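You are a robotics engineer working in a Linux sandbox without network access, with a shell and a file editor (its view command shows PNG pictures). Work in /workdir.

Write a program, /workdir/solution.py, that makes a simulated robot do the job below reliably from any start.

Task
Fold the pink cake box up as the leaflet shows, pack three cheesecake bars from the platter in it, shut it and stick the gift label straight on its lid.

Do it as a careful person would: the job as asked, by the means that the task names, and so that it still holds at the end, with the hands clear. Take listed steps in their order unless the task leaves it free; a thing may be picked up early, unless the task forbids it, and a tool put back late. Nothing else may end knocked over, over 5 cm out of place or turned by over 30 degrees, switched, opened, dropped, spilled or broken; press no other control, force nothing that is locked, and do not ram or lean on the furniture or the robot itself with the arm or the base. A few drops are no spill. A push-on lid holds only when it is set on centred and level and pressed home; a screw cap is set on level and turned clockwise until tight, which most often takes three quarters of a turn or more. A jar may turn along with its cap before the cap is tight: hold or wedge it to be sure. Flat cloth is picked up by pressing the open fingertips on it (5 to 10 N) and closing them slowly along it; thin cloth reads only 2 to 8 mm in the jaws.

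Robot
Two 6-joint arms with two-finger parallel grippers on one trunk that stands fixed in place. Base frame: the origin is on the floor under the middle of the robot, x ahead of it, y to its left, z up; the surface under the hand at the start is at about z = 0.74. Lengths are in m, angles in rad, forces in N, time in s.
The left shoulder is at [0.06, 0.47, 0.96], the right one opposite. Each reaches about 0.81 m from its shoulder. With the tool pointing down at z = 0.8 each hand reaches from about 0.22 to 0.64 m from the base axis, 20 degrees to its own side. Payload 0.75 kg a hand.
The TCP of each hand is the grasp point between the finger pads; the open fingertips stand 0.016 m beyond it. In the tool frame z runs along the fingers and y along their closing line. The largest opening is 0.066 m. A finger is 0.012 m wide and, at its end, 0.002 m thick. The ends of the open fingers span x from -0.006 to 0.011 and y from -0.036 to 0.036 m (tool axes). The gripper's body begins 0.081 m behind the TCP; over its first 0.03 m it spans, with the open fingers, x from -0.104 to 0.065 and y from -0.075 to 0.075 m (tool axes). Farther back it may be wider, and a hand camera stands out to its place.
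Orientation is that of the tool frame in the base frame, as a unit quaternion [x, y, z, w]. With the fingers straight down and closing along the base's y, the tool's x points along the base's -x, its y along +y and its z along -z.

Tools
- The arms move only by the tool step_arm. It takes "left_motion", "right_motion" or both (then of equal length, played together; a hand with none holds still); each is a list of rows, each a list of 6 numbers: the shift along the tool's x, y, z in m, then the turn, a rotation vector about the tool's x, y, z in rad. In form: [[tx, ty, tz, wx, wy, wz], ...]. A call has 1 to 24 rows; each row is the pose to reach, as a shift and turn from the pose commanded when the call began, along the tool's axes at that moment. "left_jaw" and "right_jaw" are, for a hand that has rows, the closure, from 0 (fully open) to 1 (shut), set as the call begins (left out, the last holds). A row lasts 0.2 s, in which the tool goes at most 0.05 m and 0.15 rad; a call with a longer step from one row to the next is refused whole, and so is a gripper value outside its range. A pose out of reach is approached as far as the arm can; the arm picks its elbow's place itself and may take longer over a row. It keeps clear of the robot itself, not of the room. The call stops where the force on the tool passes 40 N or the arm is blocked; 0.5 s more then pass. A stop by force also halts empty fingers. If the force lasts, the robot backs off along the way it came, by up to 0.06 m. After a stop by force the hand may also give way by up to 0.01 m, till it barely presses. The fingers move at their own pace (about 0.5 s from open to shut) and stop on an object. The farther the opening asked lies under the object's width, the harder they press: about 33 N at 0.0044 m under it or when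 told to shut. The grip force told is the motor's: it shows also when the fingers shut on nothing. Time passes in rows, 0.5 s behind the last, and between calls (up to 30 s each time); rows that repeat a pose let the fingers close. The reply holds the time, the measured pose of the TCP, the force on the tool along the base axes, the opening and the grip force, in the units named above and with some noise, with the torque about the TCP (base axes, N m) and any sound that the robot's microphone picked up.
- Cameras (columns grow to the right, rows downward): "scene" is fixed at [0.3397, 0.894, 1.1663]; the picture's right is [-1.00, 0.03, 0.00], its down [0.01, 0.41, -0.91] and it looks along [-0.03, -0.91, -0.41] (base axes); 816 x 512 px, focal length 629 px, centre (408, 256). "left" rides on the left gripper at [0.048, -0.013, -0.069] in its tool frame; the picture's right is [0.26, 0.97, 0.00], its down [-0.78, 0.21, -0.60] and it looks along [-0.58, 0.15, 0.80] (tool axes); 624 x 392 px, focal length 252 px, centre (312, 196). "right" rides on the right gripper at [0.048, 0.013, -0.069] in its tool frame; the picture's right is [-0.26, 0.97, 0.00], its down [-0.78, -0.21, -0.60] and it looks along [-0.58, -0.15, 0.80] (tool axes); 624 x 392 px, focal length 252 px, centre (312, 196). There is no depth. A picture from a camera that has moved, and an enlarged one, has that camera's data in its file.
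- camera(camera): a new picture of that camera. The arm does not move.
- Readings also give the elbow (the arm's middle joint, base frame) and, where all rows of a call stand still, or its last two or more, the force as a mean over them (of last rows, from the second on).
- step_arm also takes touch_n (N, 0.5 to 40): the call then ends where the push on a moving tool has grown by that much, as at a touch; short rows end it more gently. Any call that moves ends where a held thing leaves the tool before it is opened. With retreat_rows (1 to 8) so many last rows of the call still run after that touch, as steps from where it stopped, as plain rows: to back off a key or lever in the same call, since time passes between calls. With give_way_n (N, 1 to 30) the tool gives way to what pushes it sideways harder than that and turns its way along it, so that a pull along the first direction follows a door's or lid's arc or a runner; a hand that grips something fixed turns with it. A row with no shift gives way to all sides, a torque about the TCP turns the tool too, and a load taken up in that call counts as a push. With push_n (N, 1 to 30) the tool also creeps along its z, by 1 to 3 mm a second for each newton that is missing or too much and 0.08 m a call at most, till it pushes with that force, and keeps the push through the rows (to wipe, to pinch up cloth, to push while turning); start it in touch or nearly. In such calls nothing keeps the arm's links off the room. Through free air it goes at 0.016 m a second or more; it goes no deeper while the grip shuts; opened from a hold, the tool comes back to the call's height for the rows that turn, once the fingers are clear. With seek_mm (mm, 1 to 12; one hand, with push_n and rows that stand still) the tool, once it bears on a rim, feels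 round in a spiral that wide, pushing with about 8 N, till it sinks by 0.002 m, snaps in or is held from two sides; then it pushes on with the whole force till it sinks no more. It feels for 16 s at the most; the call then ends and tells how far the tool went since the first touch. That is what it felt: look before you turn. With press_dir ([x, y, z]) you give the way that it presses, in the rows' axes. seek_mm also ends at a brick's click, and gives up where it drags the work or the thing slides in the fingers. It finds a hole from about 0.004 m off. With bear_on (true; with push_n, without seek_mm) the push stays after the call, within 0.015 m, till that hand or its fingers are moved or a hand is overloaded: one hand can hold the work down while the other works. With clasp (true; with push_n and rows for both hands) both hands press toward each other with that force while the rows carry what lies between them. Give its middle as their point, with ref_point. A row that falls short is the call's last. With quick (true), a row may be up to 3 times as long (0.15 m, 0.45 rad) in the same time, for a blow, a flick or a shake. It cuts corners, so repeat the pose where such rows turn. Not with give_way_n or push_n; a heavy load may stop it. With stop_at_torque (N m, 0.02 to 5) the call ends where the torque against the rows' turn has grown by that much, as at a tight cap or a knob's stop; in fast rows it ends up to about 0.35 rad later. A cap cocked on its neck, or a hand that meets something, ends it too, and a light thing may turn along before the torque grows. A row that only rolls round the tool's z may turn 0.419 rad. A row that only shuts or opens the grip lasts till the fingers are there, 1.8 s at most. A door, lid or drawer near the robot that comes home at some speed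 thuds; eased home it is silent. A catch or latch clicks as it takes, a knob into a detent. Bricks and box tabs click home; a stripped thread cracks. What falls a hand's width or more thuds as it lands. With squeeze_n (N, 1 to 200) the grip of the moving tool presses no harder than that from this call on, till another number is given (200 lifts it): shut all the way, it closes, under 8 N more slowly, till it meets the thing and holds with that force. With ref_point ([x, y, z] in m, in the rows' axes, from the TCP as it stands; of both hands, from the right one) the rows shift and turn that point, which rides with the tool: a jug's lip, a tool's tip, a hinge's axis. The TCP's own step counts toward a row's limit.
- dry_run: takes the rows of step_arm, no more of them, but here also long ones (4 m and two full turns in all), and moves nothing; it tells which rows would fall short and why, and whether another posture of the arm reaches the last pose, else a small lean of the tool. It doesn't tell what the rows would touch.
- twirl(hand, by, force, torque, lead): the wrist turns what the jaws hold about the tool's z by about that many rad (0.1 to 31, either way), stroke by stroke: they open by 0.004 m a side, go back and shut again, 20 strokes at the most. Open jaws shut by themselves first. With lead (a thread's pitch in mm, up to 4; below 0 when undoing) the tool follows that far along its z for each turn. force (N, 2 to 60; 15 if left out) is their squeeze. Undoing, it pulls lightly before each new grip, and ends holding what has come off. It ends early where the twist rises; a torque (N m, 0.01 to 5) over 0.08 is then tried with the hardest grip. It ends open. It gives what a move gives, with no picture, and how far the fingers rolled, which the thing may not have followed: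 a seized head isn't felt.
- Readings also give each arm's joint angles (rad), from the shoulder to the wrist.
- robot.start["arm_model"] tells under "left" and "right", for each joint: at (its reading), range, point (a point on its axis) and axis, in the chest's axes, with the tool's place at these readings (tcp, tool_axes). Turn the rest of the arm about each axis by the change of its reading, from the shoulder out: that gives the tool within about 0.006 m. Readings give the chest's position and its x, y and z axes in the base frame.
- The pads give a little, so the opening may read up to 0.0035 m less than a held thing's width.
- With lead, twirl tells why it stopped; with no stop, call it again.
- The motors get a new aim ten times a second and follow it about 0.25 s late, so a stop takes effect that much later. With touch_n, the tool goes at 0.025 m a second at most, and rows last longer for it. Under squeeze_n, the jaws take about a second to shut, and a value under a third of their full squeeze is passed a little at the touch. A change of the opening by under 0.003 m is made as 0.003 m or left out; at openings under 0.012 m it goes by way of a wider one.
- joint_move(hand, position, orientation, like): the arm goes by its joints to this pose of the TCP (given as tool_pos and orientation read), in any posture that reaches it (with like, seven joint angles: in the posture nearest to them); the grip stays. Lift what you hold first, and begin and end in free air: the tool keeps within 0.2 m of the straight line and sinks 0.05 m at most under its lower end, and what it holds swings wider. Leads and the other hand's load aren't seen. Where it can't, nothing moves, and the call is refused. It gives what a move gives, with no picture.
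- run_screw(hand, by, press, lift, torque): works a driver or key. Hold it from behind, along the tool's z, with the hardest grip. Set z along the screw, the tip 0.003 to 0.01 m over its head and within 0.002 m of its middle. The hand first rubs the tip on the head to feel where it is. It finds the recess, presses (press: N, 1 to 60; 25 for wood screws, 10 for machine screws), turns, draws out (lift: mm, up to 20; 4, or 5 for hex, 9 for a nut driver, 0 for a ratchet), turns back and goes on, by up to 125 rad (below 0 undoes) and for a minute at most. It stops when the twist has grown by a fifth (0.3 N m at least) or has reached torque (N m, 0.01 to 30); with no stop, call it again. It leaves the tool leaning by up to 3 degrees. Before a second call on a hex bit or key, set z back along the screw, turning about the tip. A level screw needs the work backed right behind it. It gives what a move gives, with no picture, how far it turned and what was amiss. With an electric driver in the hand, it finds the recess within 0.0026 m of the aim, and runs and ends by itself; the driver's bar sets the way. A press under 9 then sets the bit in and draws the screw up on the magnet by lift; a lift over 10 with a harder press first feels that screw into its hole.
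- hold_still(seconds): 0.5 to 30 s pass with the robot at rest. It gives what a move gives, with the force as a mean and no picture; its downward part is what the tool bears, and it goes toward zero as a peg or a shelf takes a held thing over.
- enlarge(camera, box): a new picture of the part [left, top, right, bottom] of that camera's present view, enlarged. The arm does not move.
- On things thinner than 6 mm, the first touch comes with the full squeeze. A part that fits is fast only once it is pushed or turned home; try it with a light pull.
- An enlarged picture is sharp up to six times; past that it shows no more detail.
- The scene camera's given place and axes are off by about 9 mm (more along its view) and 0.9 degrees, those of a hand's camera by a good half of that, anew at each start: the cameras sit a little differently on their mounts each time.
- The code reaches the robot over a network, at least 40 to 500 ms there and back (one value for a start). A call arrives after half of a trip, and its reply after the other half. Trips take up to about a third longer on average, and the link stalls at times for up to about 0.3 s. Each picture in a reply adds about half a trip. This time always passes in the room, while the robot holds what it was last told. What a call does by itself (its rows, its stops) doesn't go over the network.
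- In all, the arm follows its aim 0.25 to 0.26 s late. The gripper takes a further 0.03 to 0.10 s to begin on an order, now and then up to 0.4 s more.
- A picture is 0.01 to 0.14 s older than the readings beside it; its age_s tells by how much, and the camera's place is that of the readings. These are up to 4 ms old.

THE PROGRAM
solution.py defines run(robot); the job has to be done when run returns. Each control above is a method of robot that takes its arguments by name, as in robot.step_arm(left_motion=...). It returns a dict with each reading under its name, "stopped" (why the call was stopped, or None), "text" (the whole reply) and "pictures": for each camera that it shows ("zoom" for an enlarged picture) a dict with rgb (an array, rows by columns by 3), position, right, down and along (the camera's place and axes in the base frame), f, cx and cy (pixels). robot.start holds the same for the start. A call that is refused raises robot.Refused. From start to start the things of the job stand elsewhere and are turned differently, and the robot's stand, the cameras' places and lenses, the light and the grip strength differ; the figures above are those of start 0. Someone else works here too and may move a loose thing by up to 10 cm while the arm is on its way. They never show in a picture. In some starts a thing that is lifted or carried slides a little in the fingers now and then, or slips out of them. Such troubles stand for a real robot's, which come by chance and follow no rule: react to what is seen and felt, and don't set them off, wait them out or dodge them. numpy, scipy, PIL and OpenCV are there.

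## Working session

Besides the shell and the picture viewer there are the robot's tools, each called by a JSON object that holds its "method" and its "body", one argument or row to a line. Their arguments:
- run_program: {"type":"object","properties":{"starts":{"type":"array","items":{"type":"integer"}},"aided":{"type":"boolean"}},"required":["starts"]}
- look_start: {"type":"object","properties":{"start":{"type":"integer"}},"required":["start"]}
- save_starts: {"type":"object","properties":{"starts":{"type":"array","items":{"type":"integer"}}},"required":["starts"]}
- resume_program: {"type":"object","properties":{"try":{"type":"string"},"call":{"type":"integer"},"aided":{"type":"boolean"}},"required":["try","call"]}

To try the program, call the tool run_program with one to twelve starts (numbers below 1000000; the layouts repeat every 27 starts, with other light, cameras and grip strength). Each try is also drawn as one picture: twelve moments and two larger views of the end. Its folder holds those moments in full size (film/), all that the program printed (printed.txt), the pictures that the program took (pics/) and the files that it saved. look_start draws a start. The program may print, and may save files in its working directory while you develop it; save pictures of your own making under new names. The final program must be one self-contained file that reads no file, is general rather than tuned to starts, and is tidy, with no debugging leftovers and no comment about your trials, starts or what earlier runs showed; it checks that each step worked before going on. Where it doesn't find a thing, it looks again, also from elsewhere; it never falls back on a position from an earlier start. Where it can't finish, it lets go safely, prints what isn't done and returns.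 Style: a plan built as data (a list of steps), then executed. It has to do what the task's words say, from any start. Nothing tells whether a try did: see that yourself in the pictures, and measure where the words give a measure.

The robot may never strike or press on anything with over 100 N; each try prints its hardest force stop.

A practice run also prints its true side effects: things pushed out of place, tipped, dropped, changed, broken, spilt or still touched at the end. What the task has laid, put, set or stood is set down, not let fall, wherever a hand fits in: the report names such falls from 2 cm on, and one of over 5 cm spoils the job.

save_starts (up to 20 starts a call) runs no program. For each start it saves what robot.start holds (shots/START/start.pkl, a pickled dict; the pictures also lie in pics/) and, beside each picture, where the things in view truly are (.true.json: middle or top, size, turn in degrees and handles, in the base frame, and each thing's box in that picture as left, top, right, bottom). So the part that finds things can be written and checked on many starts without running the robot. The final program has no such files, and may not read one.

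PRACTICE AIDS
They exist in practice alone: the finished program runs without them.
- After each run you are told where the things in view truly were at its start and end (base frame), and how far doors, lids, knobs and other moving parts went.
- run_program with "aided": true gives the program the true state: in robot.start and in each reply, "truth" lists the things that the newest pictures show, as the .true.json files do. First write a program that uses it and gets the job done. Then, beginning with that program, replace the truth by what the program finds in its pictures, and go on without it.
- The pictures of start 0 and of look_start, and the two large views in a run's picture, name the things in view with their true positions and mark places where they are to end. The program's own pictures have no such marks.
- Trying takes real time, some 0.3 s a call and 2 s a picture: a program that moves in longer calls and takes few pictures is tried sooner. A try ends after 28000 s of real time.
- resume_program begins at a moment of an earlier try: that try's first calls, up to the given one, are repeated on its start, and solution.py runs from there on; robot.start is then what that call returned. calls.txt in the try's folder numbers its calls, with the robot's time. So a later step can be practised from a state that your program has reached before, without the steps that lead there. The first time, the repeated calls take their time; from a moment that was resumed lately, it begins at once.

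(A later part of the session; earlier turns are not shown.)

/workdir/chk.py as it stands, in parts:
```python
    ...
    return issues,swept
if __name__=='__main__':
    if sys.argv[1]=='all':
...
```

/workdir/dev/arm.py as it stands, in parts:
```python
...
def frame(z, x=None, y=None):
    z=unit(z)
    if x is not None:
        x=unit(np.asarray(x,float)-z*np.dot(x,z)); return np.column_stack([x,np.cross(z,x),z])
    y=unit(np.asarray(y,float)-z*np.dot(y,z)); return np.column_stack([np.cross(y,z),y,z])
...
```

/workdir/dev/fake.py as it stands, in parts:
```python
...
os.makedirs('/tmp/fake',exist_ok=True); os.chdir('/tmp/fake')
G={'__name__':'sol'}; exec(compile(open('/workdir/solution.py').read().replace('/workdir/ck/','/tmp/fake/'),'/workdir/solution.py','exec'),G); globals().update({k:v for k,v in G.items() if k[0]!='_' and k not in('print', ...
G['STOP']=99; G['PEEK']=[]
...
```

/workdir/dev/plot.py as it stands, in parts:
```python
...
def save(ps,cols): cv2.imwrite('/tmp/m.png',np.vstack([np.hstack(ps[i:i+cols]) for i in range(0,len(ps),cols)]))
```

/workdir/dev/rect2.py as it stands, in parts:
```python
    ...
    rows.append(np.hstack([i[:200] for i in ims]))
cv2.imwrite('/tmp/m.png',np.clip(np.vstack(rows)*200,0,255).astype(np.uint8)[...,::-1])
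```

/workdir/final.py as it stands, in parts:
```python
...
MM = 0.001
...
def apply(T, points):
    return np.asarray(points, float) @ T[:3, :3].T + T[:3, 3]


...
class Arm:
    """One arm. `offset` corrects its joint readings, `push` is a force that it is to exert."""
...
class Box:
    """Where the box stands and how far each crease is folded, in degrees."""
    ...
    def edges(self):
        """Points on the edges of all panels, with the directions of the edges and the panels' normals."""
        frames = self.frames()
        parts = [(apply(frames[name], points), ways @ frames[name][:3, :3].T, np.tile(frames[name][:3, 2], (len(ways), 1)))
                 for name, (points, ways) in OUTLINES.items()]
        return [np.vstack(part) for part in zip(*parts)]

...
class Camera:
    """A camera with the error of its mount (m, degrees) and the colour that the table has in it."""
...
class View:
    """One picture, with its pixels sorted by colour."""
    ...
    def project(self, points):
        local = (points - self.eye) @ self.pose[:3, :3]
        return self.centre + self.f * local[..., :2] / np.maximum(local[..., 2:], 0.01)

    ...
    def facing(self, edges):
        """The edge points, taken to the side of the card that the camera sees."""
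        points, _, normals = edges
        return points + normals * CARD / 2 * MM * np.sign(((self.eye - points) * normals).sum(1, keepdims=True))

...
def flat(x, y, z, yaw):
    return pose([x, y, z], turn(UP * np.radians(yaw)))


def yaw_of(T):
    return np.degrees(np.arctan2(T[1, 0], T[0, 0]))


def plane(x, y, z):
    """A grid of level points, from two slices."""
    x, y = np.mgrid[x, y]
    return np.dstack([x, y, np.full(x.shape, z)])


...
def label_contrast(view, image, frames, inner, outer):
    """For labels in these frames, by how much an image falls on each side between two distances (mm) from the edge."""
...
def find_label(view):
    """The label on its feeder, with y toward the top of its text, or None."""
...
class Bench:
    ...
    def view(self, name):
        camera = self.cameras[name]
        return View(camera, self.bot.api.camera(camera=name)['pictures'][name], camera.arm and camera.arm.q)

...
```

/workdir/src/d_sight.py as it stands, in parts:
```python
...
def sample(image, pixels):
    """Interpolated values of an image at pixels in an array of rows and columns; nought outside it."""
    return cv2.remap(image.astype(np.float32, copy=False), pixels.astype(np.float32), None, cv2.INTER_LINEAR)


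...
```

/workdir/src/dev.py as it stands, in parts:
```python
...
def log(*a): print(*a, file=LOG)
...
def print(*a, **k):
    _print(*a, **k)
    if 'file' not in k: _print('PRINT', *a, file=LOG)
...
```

```bash
cd /workdir; cat dev/tthings.py | head -40; cat > dev/looks.py <<'E'
import sys, glob, json, pickle, re, os
sys.path.insert(0, '/workdir')
import numpy as np, cv2
from PIL import Image
import final as F
from final import *
START = pickle.load(open(sorted(glob.glob('/workdir/shots/*/start.pkl'))[0], 'rb'))
def picture(f):
    j = json.load(open(f[:-3] + 'json')); j['rgb'] = np.array(Image.open(f).convert('RGB')); return j
def picmap(run):
    pics = sorted((f for f in glob.glob(run + '/pics/*.png') if not os.path.basename(f).startswith('000')), key=lambda f: int(os.path.basename(f).split('_')[0]))
    calls = [(int(l.split()[0]), l.split()[2]) for l in open(run + '/log.txt') if re.match(r'  \d+ came', l)]
    return calls, pics
def load(run, n):
    place, angles, folds, args, tr, b, cams, qs = pickle.load(open(f'{run}/look{n:04d}.pkl', 'rb'))[:8]
    calls, pics = picmap(run); m = {c: p for (c, _), p in zip(calls, pics)}
    views = []
    for i, name in enumerate(('scene', 'left', 'right')):
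        arm = None if i == 0 else Arm(name, START)
        cam = Camera(name, arm); e, cam.white = cams[name]; cam.mount = e[:6]
        if arm: arm.offset = np.radians(e[6:])
        assert name in m[n - 2 + i], m[n - 2 + i]
        v = View(cam, picture(m[n - 2 + i]), qs[i - 1] if i else None); v.file = m[n - 2 + i]; views.append(v)
    return dict(box=Box(*place, angles), folds=folds, args=args, truth=tr, b=b, views=views)
def draw(view, box, colour=(0, 255, 0), im=None, k=2):
    if im is None: im = cv2.resize(np.array(Image.open(view.file).convert('RGB')), None, fx=k, fy=k, interpolation=cv2.INTER_CUBIC)
    if box is not None:
        for p in view.project(view.facing(box.edges())): cv2.circle(im, tuple(np.round((p + .5) * k - .5).astype(int)), 1, colour, -1)
    return im
def crop(view, box, im, k=2, size=(640, 520)):
    p = view.project(box.edges()[0]) * k; c = (p.min(0) + p.max(0)) / 2
    x, y = np.clip(c - np.array(size) / 2, 0, np.array(im.shape[1::-1]) - size).astype(int)
    return im[y:y + size[1], x:x + size[0]]
if __name__ == '__main__':
    rows = []
    for n in sys.argv[2:]:
        d = load(sys.argv[1], int(n.rstrip('x')))
        rows.append(np.hstack([crop(v, d['box'], draw(v, None if n.endswith('x') else d['box'])) for v in d['views']]))
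    Image.fromarray(np.vstack(rows)).save('/tmp/m.png')
E
python3 dev/looks.py runs/076_start2 433 595x 692x
```

```text
import sys; sys.path.insert(0,'dev')
from tcal import *
for f in sys.argv[1:]:
    st,log,cams,views,box=loadcal(f)
    T=[x for l in log for x in (l[4]['things'] if isinstance(l[4],dict) else l[4] or [])]
    L=find_leaflet(views); print(f,'leaflet',L[0,3].round(3),yaw_of(L).round(1))
    t=[x for x in T if x['name']=='gift label'][0]
    for i,v in enumerate(views):
        t0=time.time(); l=find_label(v)
        if l is not None: print('  label view',i,v.camera.name,((l[:3,3]-t['centre'])*1000)[:2],round(yaw_of(l)-t['yaw'],1),label_contrast(v,[l]))
        for b,size in red_patches(v):
            x=min((x for x in T if x['name']=='cheesecake bar'),key=lambda x:norm(b[:2,3]-x['centre'][:2]))
            if i in(0,2,12): print('     bar',i,((b[:2,3]-x['centre'][:2])*1000).round(),round(wrap(yaw_of(b)-x['yaw'],180)),size.round(),end='')
        if i in(0,2,12): print()
```

View /tmp/m.png

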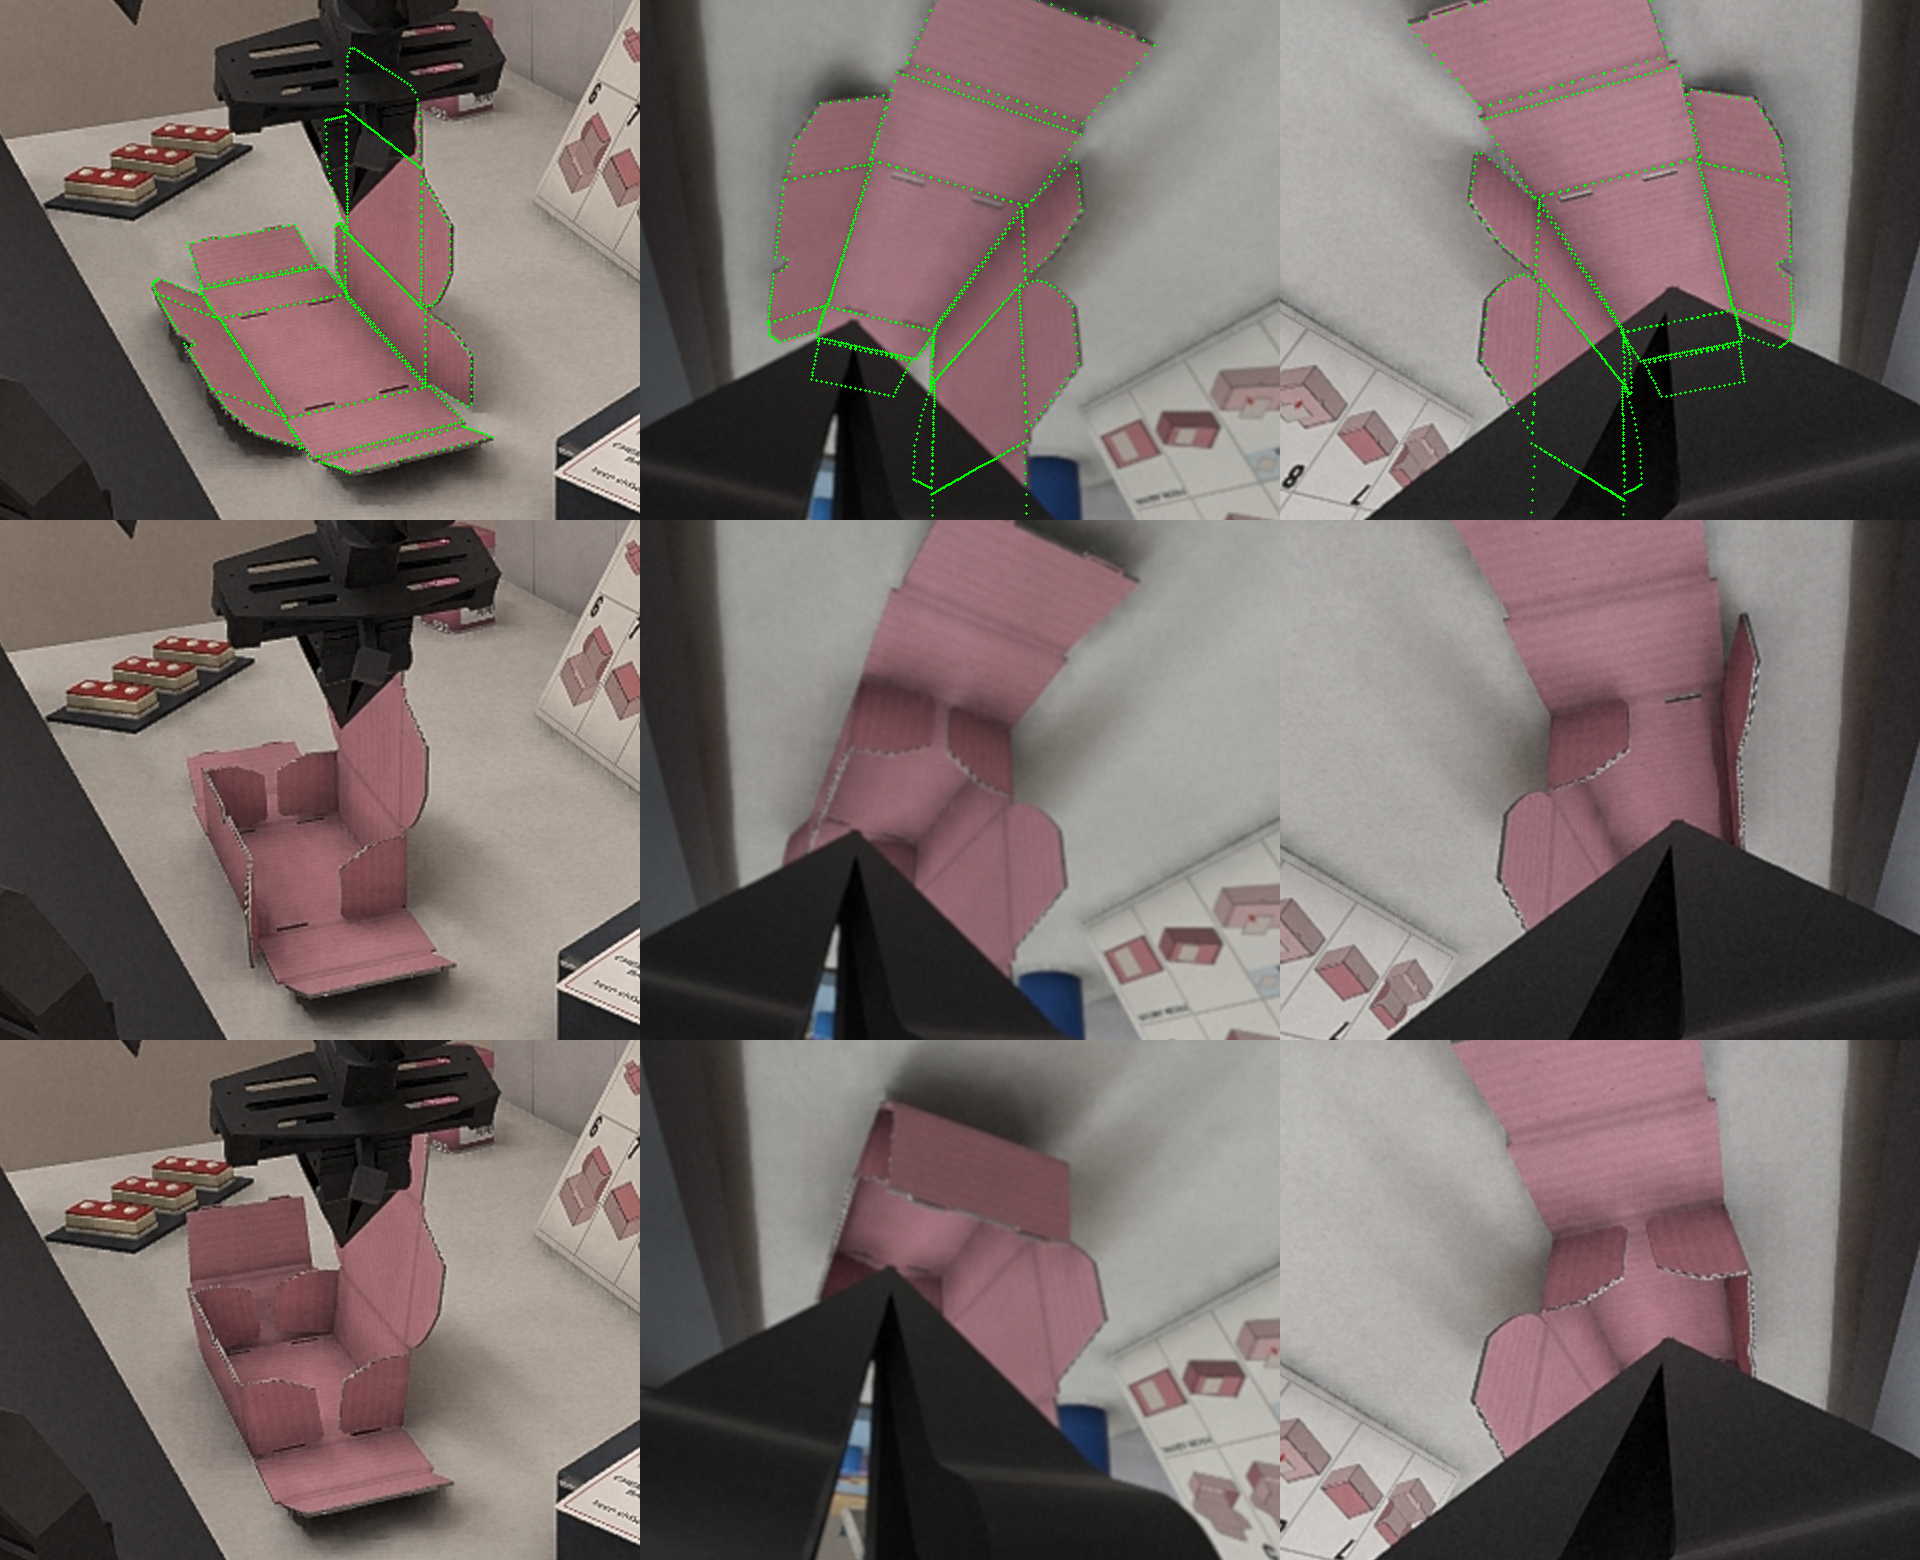

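```bash
cd /workdir; awk '$1>=222 && $1<=241' runs/076_start0/log.txt | grep -v ' came ' | sed 's/<carry_out:[0-9]*//' | cut -c1-170; cat chk.py; nproc
```

```text
  222 step rock:1052<rock_front:1071 R[ 60.9 -87.   60.5] F[ 2 -2  1] w66.0
  225 step rock:1054<rock_front:1071 R[ 60.  -85.3   9.4] F[0 1 2] w66.0
  226 step rock:1054<rock_front:1071 R[ 61.  -86.2   6.3] F[2 0 1] w66.0
  227 step rock:1054<rock_front:1071 R[ 60.9 -86.4   7.3] F[ 2 -2  0] w66.0
  228 step rock:1055<rock_front:1071 R[ 57.8 -85.3   2. ] F[ 2 -2  1] w66.0
  229 step rock:1056<rock_front:1071 R[ 57.7 -84.8   1.3] F[ 3 -1 22] w65.6
  230 step rock:1057<rock_front:1071 R[ 58.1 -76.2   1.5] F[-2  6 18] w46.6
  231 step rock:1064<rock_front:1071 R[ 57.4 -72.9   6.3] F[ 1 -1 11] w38.8
  232 step rock:1064<rock_front:1071 R[ 57.9 -68.7   8.7] F[0 1 7] w26.7
  233 join withdraw:885
  234 join withdraw:885
  235 step withdraw:887 R[ 56.4 -65.4   8.3] F[ 2 -5  3] w24.5
  236 step withdraw:888 R[ 60.2 -43.8  68.9] F[ 1  0 -2] w24.5
  237 step withdraw:889 R[ 61.5 -42.5 130.9] F[ 0  0 -1] w24.3
  238 step park:879<look:939 R[ 236.3 -141.5  230.1] F[-3  5 -1] w2.2
"""rehearsal of the plan with a perfect robot: reach, singularities, collisions"""
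import pickle,numpy as np,sys,final as S
from final import *
st=pickle.load(open('shots/5/start.pkl','rb'))
SRC=open('final.py').read().split('\n')
import os; ALL=os.environ.get('ALL')
class Api:
    start=st; Refused=KeyError
def line():
    f=sys._getframe(2)
    while f.f_code.co_name in ('go','swing','settle','move','insist','sync','pinch','<lambda>'): f=f.f_back
    return f.f_code.co_name+': '+SRC[f.f_lineno-1].strip()[:60]
def inswing():
    f=sys._getframe(1)
    while f:
        if f.f_code.co_name=='swing': return True
        f=f.f_back
    return False
BOXES={'rail':((-22,-75,-85),(26,75,-62)),'cam':((45,-28,-90),(78,28,-62)),'mount':((-104,-21,-120),(-30,21,-85)),'body':((-35,-35,-200),(35,35,-85)),'fing':((-25,-30,-62),(25,30,-25))}
def corners(lo,hi,n=2): return np.stack(np.meshgrid(*[np.linspace(a,b,n) for a,b in zip(lo,hi)]),-1).reshape(-1,3)*MM
HP=np.vstack([corners(*b) for b in BOXES.values()]); HP3=np.vstack([corners(*b,4) for b in BOXES.values()])
def fingers(w): return np.array([(x,s*(w/2+y),z) for x,y,z in((0,2,16),(-15,15,-14),(15,15,-14),(-25,28,-44),(25,28,-44)) for s in(-1,1)])*MM
def surface(box):
    out=[];fr=box.frames()
    for n,p in PANELS.items():
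        o=np.array(p[3],np.float32); g=[(x,y,1.4) for x in np.arange(o[:,0].min(),o[:,0].max()+1,9) for y in np.arange(o[:,1].min(),o[:,1].max()+1,9) if cv2.pointPolygonTest(o,(x,y),False)>=0]
        out.append(apply(fr[n],np.array(g)*MM))
    return np.vstack(out+[box.edges()[0]])
def inside(T,pts,pad,w=None):
    l=apply(inv(T),pts)/MM; r=[n for n,(lo,hi) in BOXES.items() if ((l>np.array(lo)-pad)&(l<np.array(hi)+pad)).all(1).any()]
    if w is not None and ((np.abs(l[:,0])<10+pad)&(np.abs(np.abs(l[:,1])-w/2-4)<4+pad)&(l[:,2]>-30)&(l[:,2]<16+pad)).any(): r.append('tips')
    return r
def rehearse(place,steps,bar=(0.45,0.33,25),label=(0.53,-0.33,-100),full=True,verbose=False):
    job=Job(Api()); bot=job.bot; issues={}; swept={}; cur=[None]; surf=[None,None]; clock=[0,0]
    def flag(*k): issues.setdefault(cur[0],{}).setdefault(k[:3],k[3:])
    def check(a,T,q):
        P=apply(T,np.vstack([HP,fingers(a.width/MM)])); h=P[:,2]-TABLE
        if h[:len(HP)-8].min()<0.012: flag('LOW',a.name,line(),h.min().round(3))
        low=P[(h<0.10)&(h>0.02),0]
        if len(low) and low.min()<0.165: flag('SLAB',a.name,line(),low.min().round(3))
        w=apply(T,[0,0,-0.2])
        if w[0]<0.14 and abs(w[1])<0.15: flag('TRUNK',a.name,line(),w.round(3))
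        swept.setdefault(cur[0],[]).append(apply(inv(job.box.frame),P[h<0.11])/MM)
        if full:
            o=bot.left if a is bot.right else bot.right
            r=inside(o.goal,apply(T,HP3),0)
            if r: flag('HANDS',a.name,line(),r)
            if inswing() or ALL:
                for k in (0,1):
                    r=inside(T,surf[k],2,None if ALL else a.width/MM)
                    if r: flag('BOX%d'%k,a.name,line(),r)
    def move(paths,jaws={},step=0.03,learn=False,**o):
        n=len(list(subdivide({a:[a.goal,*p] for a,p in paths.items()},step,0.13).values())[0]); clock[0]+=0.2*n+0.8; clock[1]+=1
        paths=subdivide({a:[a.goal,*p] for a,p in paths.items()},0.03,0.13)
        for a,p in paths.items():
            if a in jaws: a.width=max(jaws[a],2)*MM if o.get('squeeze_n') not in(12,4.5) else {12:0.06,4.5:0.039}[o['squeeze_n']]
            q=a.q_goal
            for T in p:
                q0=q; q,e=a.chain.ik(T,q)
                if e>0.002: flag('UNREACH',a.name,line(),apply(T,TIP).round(3),round(e,3),q.round(2)); q=a.chain.posture(p[-1],q[4]<0)[0]; break
                if abs(q[4])<0.2 and not inswing() or np.abs(q-q0).max()>0.6: flag('SINGULAR',a.name,line(),q.round(2))
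                if q[2]>2.85: flag('STRETCH',a.name,line(),q.round(2))
                check(a,T,q)
            a.q=a.q_goal=q; a.raw=a.goal=a.command=p[-1]; a.force=-a.push
    def sync(a,q=None):
        a.synced=True
        if q is not None: a.q=a.q_goal=q; a.raw=a.goal=a.command=a.chain.fk(q); check(a,a.goal,q); clock[0]+=1.5; clock[1]+=1
    def wait(s): clock[0]+=s
    bot.move=move; bot.sync=sync; bot.wait=wait
    job.glance=lambda a:None; job.pinch=lambda a,*k:bot.go(a,*[a.goal]*5,jaw=0); job.view=lambda n:None; job.bars_packed=lambda:0
    B=flat(bar[0],bar[1],TABLE,bar[2]); S.find_bars=lambda v:[B]*1; S.red_patches=lambda v:[(B,0)]; S.find_label=lambda v:flat(label[0],label[1],0.815,label[2])
    job.box=Box(*place); surf[:]=[np.zeros((1,3))]*2
    for s in SIDE:
        a=job.hands(s)[0]; sync(a,a.chain.posture(hand_pose(AHEAD,s,*PARK))[0])
    issues.clear()
    for i,step in enumerate(PLAN):
        after=job.box.folded(step.folds)
        if i in steps:
            cur[0]=i; t0=list(clock)
            if place[0] is not None and full: surf[:]=surface(job.box),surface(after)
            try: step.skill(job,*step.args); job.park()
            except Trouble as e:
                flag('TROUBLE','',str(e))
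                for s in SIDE:
                    a=job.hands(s)[0]; a.push=np.zeros(3); sync(a,a.chain.posture(hand_pose(AHEAD,s,*PARK))[0])
            if verbose:
                print(i,step.title,'%.0f s %d calls'%(clock[0]-t0[0],clock[1]-t0[1]))
                for k,v in issues.get(i,{}).items(): print('    ',*k,*v)
        job.box=after; job.folds.update(step.folds)
    return issues,swept
if __name__=='__main__':
    if sys.argv[1]=='all':
        for i,step in enumerate(PLAN):
            if i and (len(sys.argv)<3 or str(i) in sys.argv[2:]): rehearse((min(step.need.best[0],0.36) if i<3 else step.need.best[0],0,-90),[i],verbose=True)
    elif sys.argv[1]=='at':
        rehearse(tuple(map(float,sys.argv[2:5])),list(map(int,sys.argv[5:])),verbose=True)
    else:
        for i in map(int,sys.argv[2:]):
            print(i,PLAN[i].title,'  rows X, groups yaw -105 -97 -90 -83 -75, columns Y -.06..+.09')
            for X in (0.30,0.32,0.34,0.36,0.38,0.40):
                row=[]
                for yaw in(-105,-97,-90,-83,-75):
                    g=''
                    for Y in (-0.06,-0.01,0.04,0.09):
                        r=rehearse((X,Y,yaw),[i],full=False)[0].get(i)
                        g+='.' if not r else sorted({'UNREACH':'U','TROUBLE':'U','SLAB':'b','SINGULAR':'s','STRETCH':'x','LOW':'l','TRUNK':'t'}[k[0]] for k in r)[0]
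                    row.append(g)
                print('%.2f'%X,*row,flush=True)
2
```

```bash
cd /workdir; cp final.py /tmp/final_old.py; (export OMP_NUM_THREADS=1; timeout 560 python3 chk.py map 1 3 4 5 6 7 8 9 10 > /tmp/mapA.txt 2>&1 & timeout 560 python3 chk.py map 11 12 13 14 15 18 19 20 23 24 > /tmp/mapB.txt 2>&1; wait); cat /tmp/mapA.txt /tmp/mapB.txt
```

```text
1 raise the front wall   rows X, groups yaw -105 -97 -90 -83 -75, columns Y -.06..+.09
0.30 bbbb bbbU bbbU bbbU bbUU
0.32 bbbU bbbU bbbU bbbU ..UU
0.34 bbbU bbbU ...U ..UU ..UU
0.36 ...U ..UU ..UU ..UU .UUU
0.38 ...U ..UU ..UU .UUU .UUU
0.40 ..UU ..UU .UUU .UUU .UUU
3 raise the left end   rows X, groups yaw -105 -97 -90 -83 -75, columns Y -.06..+.09
0.30 .... .... .... .... bbbb
0.32 .... .... .... .... ....
0.34 .... .... .... .... ....
0.36 .... .... .... .... ....
0.38 .... .... .... .... ....
0.40 U... U... U... U... U...
4 raise the right end   rows X, groups yaw -105 -97 -90 -83 -75, columns Y -.06..+.09
0.30 bbbb .... .... .... ....
0.32 .... .... .... .... ....
0.34 ...U ...U ...U ...U ...U
0.36 ...U ...U ...U ...U ...U
0.38 ...U ...U ...U ...U ...U
0.40 ...U ...U ...U ...U ...U
5 fold the back wall   rows X, groups yaw -105 -97 -90 -83 -75, columns Y -.06..+.09
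0.30 bbbb bbbb bbbb bbbb ....
0.32 bbbU bbbb .... .... ....
0.34 UUUU .... .... .... ...U
0.36 UUUU .... .... ...U ...U
0.38 UUUU ...U ...U ...U ...U
0.40 UUUU UUUU ...U ...U ..UU
6 fold the left back ear   rows X, groups yaw -105 -97 -90 -83 -75, columns Y -.06..+.09
0.30 UUUU Ubbb Utt. Ubbb UUbb
0.32 UUUU U... Ut.. Utt. UUtt
0.34 UUUU U... U... UUt. UUtt
0.36 UUUU U... U... UU.. UU..
0.38 U... U... UU.. UU.. UU..
0.40 U... UU.. UU.. UU.. UU..
7 fold the right back ear   rows X, groups yaw -105 -97 -90 -83 -75, columns Y -.06..+.09
0.30 bbUU bbUU .tUU bbbU UUUU
0.32 ttUU ttUU .tUU ..UU UUUU
0.34 tUUU ttUU ..UU ..UU UUUU
0.36 .UUU ..UU ..UU ..UU UUUU
0.38 .UUU ..UU ..UU ..UU ..UU
0.40 .UUU .UUU ..UU ..UU ..UU
8 fold the front wall   rows X, groups yaw -105 -97 -90 -83 -75, columns Y -.06..+.09
0.30 bbbb bbbb bbbb bbbb bbbb
0.32 bbbb bbbb .... .... ....
0.34 .... .... .... .... ....
11 crease the left wall   rows X, groups yaw -105 -97 -90 -83 -75, columns Y -.06..+.09
0.30 ...U .... .... .... ....
0.32 ...U .... .... .... ....
0.34 ...U .... .... .... ....
0.36 ...U .... .... .... ....
0.38 ...U .... .... .... ....
0.40 ...U .... .... .... ....
12 latch the left wall   rows X, groups yaw -105 -97 -90 -83 -75, columns Y -.06..+.09
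0.30 .... .... .... .... UUs.
0.32 .... .... .... .... ss..
0.34 .... .... .... .... ....
0.36 .... .... .... .... ....
0.38 .... .... .... .... ....
0.40 ...U .... .... .... ....
13 crease the right wall   rows X, groups yaw -105 -97 -90 -83 -75, columns Y -.06..+.09
0.30 .... .... .... .... ....
0.32 .... .... .... .... ....
0.34 .... .... .... .... ....
0.36 .... .... .... .... U...
0.38 ...U ...U ...U ...U U..U
0.40 ...U ...U ...U ...U U..U
14 latch the right wall   rows X, groups yaw -105 -97 -90 -83 -75, columns Y -.06..+.09
0.30 ssUU .... .... .... ....
0.32 .sss .... .... .... ....
0.34 .... .... .... .... ....
0.36 .... .... .... .... ....
```

```bash
cd /workdir; cat > /tmp/t1.py <<'E'
import sys; sys.path.insert(0,'/workdir/dev')
from looks import *
rows=[]
for run,fs in (('076_start4',('035_left','037_left','040_left')),('076_start2',('039_left','041_left','044_left')),('076_start0',None)):
    run='runs/'+run
    if fs is None:
        calls,pics=picmap(run); fs=[os.path.basename(p)[:-4] for c,p in zip(calls,pics) if 'seek_bars' in c[1]][:3]
    cam=Camera('left'); View(cam,picture(sorted(glob.glob(run+'/pics/0[01]*_left.png'))[1]))
    for f in fs:
        v=View(cam,picture(f'{run}/pics/{f}.png')); r,g,b=v.rgb.transpose(2,0,1)
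        g3=lambda a:np.dstack([np.clip(a*255,0,255).astype(np.uint8)]*3)
        rows.append(np.hstack([np.array(Image.open(f'{run}/pics/{f}.png').convert('RGB'))[:220,100:460],g3(v.blush*1.5)[:220,100:460],g3(np.log(r/g)*.8)[:220,100:460]]))
rows=np.array(rows); Image.fromarray(np.hstack([np.vstack(rows[:5]),np.vstack(list(rows[5:])+[rows[0]*0])])).save('/tmp/m.png')
E
python3 /tmp/t1.py
```

```text
(no output)
```

View /tmp/m.png

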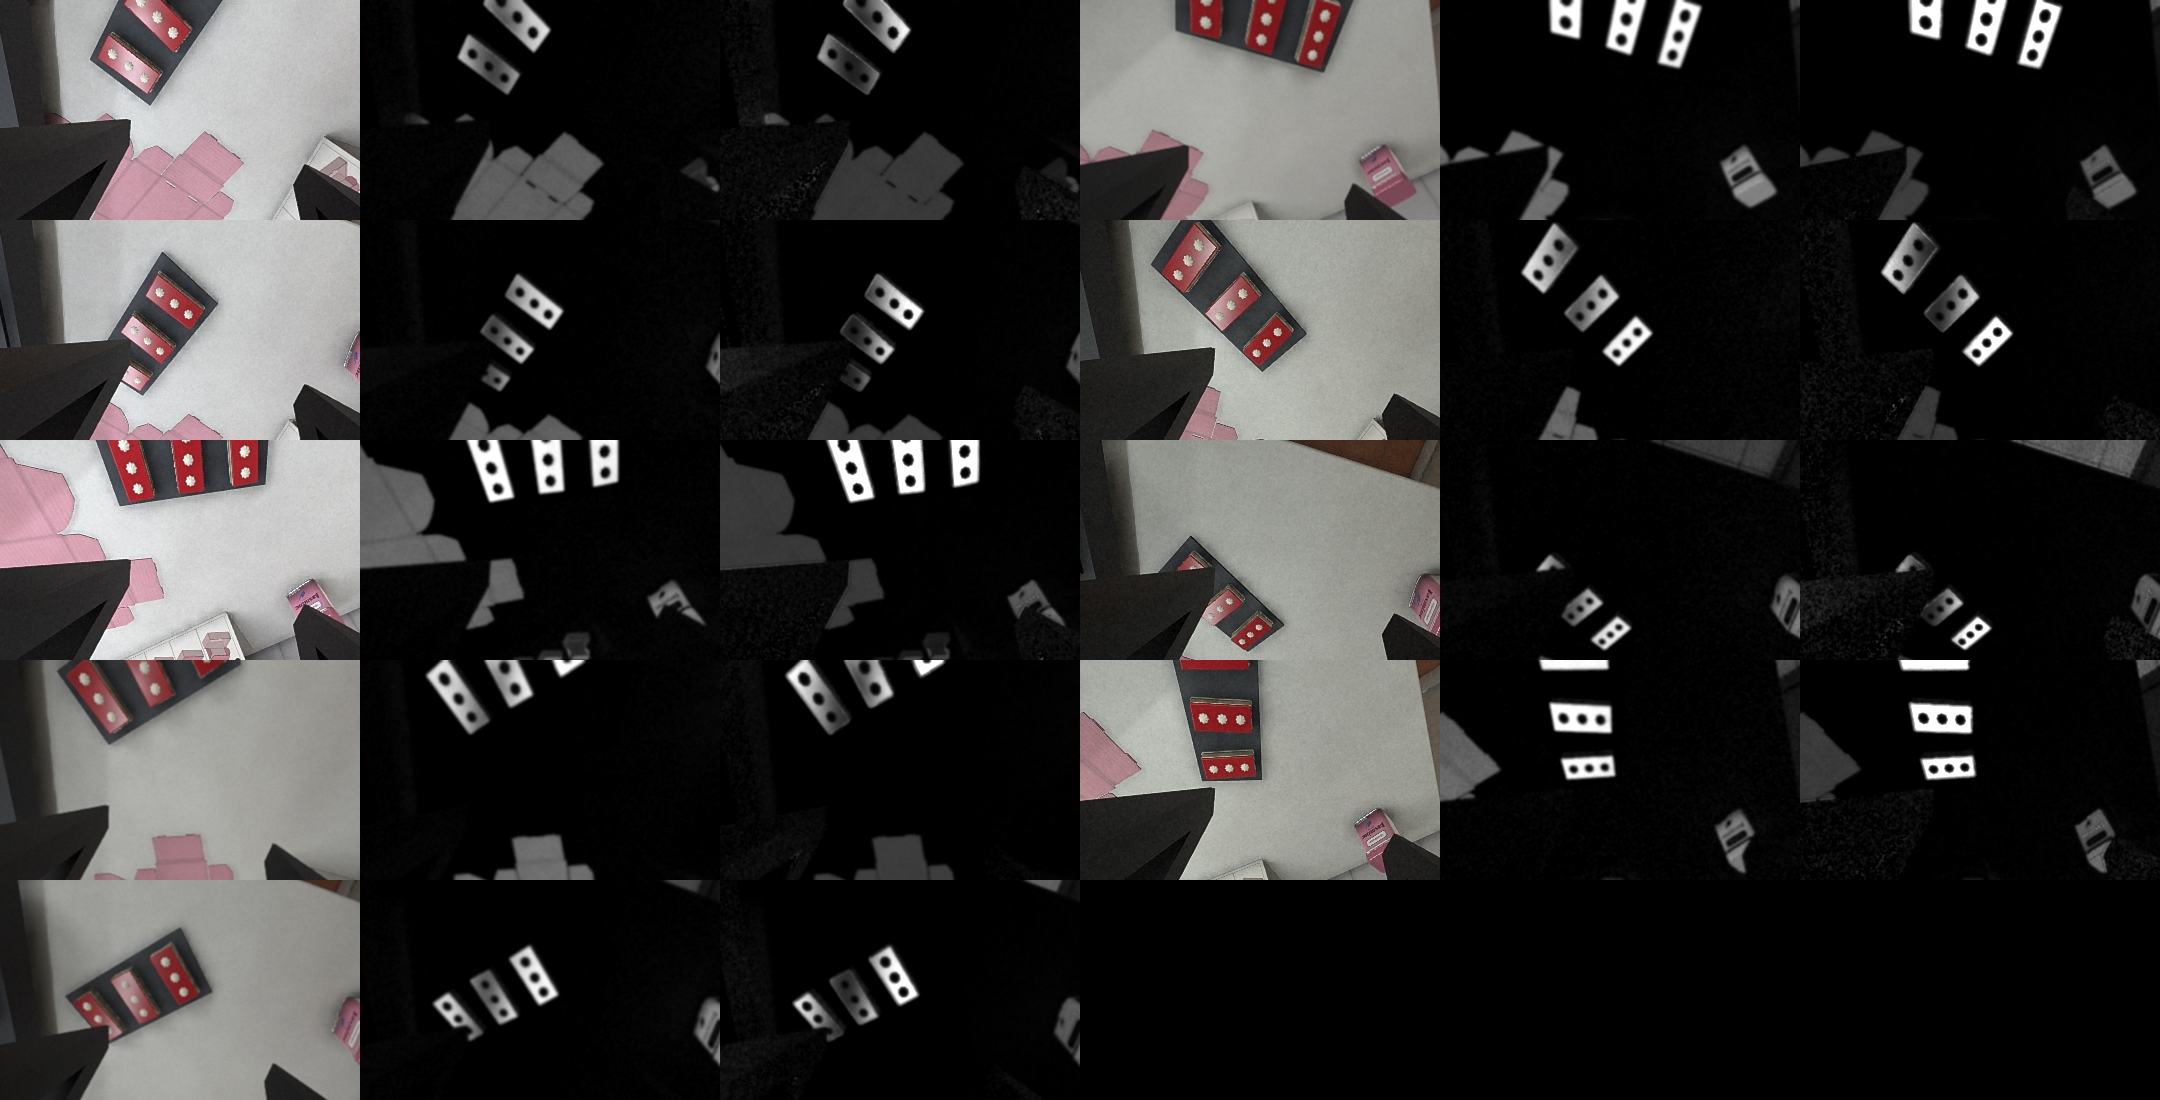

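```bash
cd /workdir; cat > /tmp/t2.py <<'E'
import sys; sys.path.insert(0,'/workdir/dev')
from looks import *
def refine_label(view, frame):
    moves = np.mgrid[-2:3, -2:3, -2:3].reshape(3, -1).T
    for step in (3, 1.5, 1.5, 0.5):
        frames = [frame @ flat(x * MM, y * MM, 0, yaw) for x, y, yaw in moves * step]
        contrast = label_contrast(view, view.whiteness, frames, -1.2, 1.2)
        best = contrast.sum(1).argmax(); frame = frames[best]
    print('   ',frame[:2,3].round(3),round(yaw_of(frame)),contrast[best].round(2),label_contrast(view, view.blush, [frame], -4.2, -8.5).round(3))
    g=plane(slice(-60,60,.5),slice(-70,70,.5),0)*MM
    p=view.project(apply(frame,g)); IM.append(np.vstack([np.clip(sample(view.rgb,p)*200,0,255),np.dstack([np.clip(sample(view.blush,p)*1500+50,0,255)]*3)]).astype(np.uint8))
F.refine_label=refine_label; IM=[]
for run in sorted(glob.glob('runs/07[56]_start*')):
    calls,pics=picmap(run); fs=[p for c,p in zip(calls,pics) if 'seek_label' in c[1]][:3]
    cam=Camera('right'); View(cam,picture(sorted(glob.glob(run+'/pics/0[01]*_right.png'))[1]))
    for f in fs:
        print(f); find_label(View(cam,picture(f)))
Image.fromarray(np.hstack(IM)).save('/tmp/m.png')
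E
python3 /tmp/t2.py
```

```text
Traceback (most recent call last):
  File "/tmp/t2.py", line 15, in <module>
    cam=Camera('right'); View(cam,picture(sorted(glob.glob(run+'/pics/0[01]*_right.png'))[1]))
                                          ~~~~~~~~~~~~~~~~~~~~~~~~~~~~~~~~~~~~~~~~~~~~~~~^^^
IndexError: list index out of range
```

View /tmp/m.png

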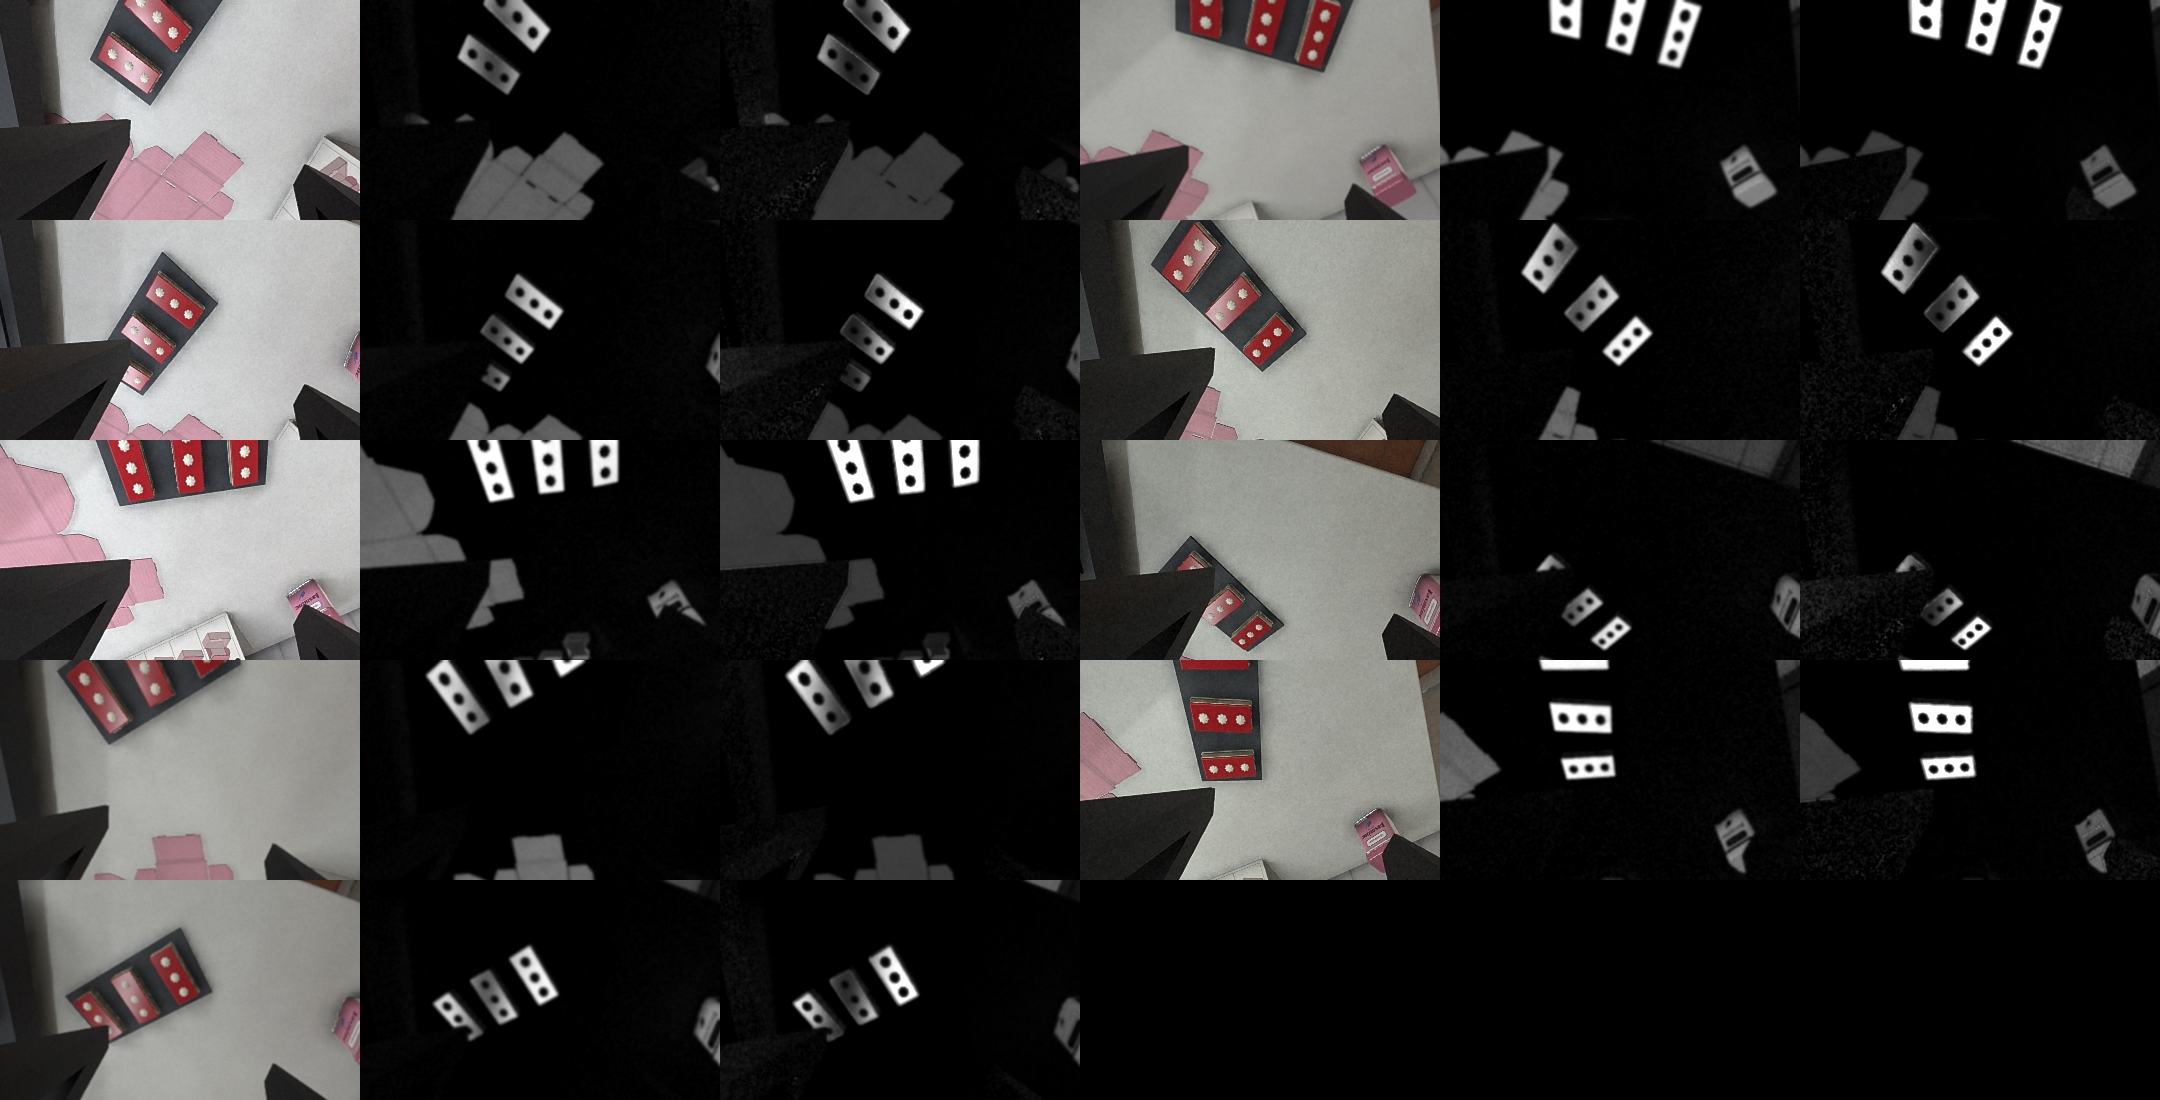

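```bash
cd /workdir; sed -i 's/07\[56\]/076/' /tmp/t2.py; python3 /tmp/t2.py
```

```text
runs/076_start0/pics/043_right.png
    [ 0.434 -0.287] -102 [0.09 0.45 0.29 0.31] [[0.038 0.036 0.027 0.038]]
runs/076_start0/pics/046_right.png
    [ 0.442 -0.287] -102 [0.08 0.4  0.22 0.23] [[0.036 0.024 0.022 0.02 ]]
runs/076_start0/pics/048_right.png
runs/076_start2/pics/046_right.png
    [ 0.745 -0.063] -38 [0.02 0.   0.05 0.36] [[ 0.01   0.     0.041 -0.001]]
runs/076_start2/pics/049_right.png
    [ 0.443 -0.337] -70 [0.1  0.37 0.05 0.35] [[ 0.004  0.017 -0.001  0.013]]
runs/076_start9/pics/043_right.png
    [ 0.444 -0.292] -80 [-0.02  0.39  0.2   0.3 ] [[0.014 0.015 0.032 0.041]]
runs/076_start9/pics/046_right.png
    [ 0.433 -0.304] -80 [0.   0.34 0.18 0.25] [[0.032 0.022 0.009 0.015]]
runs/076_start9/pics/048_right.png
    [ 0.265 -0.16 ] -58 [ 0.03  0.46  0.03 -0.  ] [[-0.    -0.001  0.01   0.001]]
```

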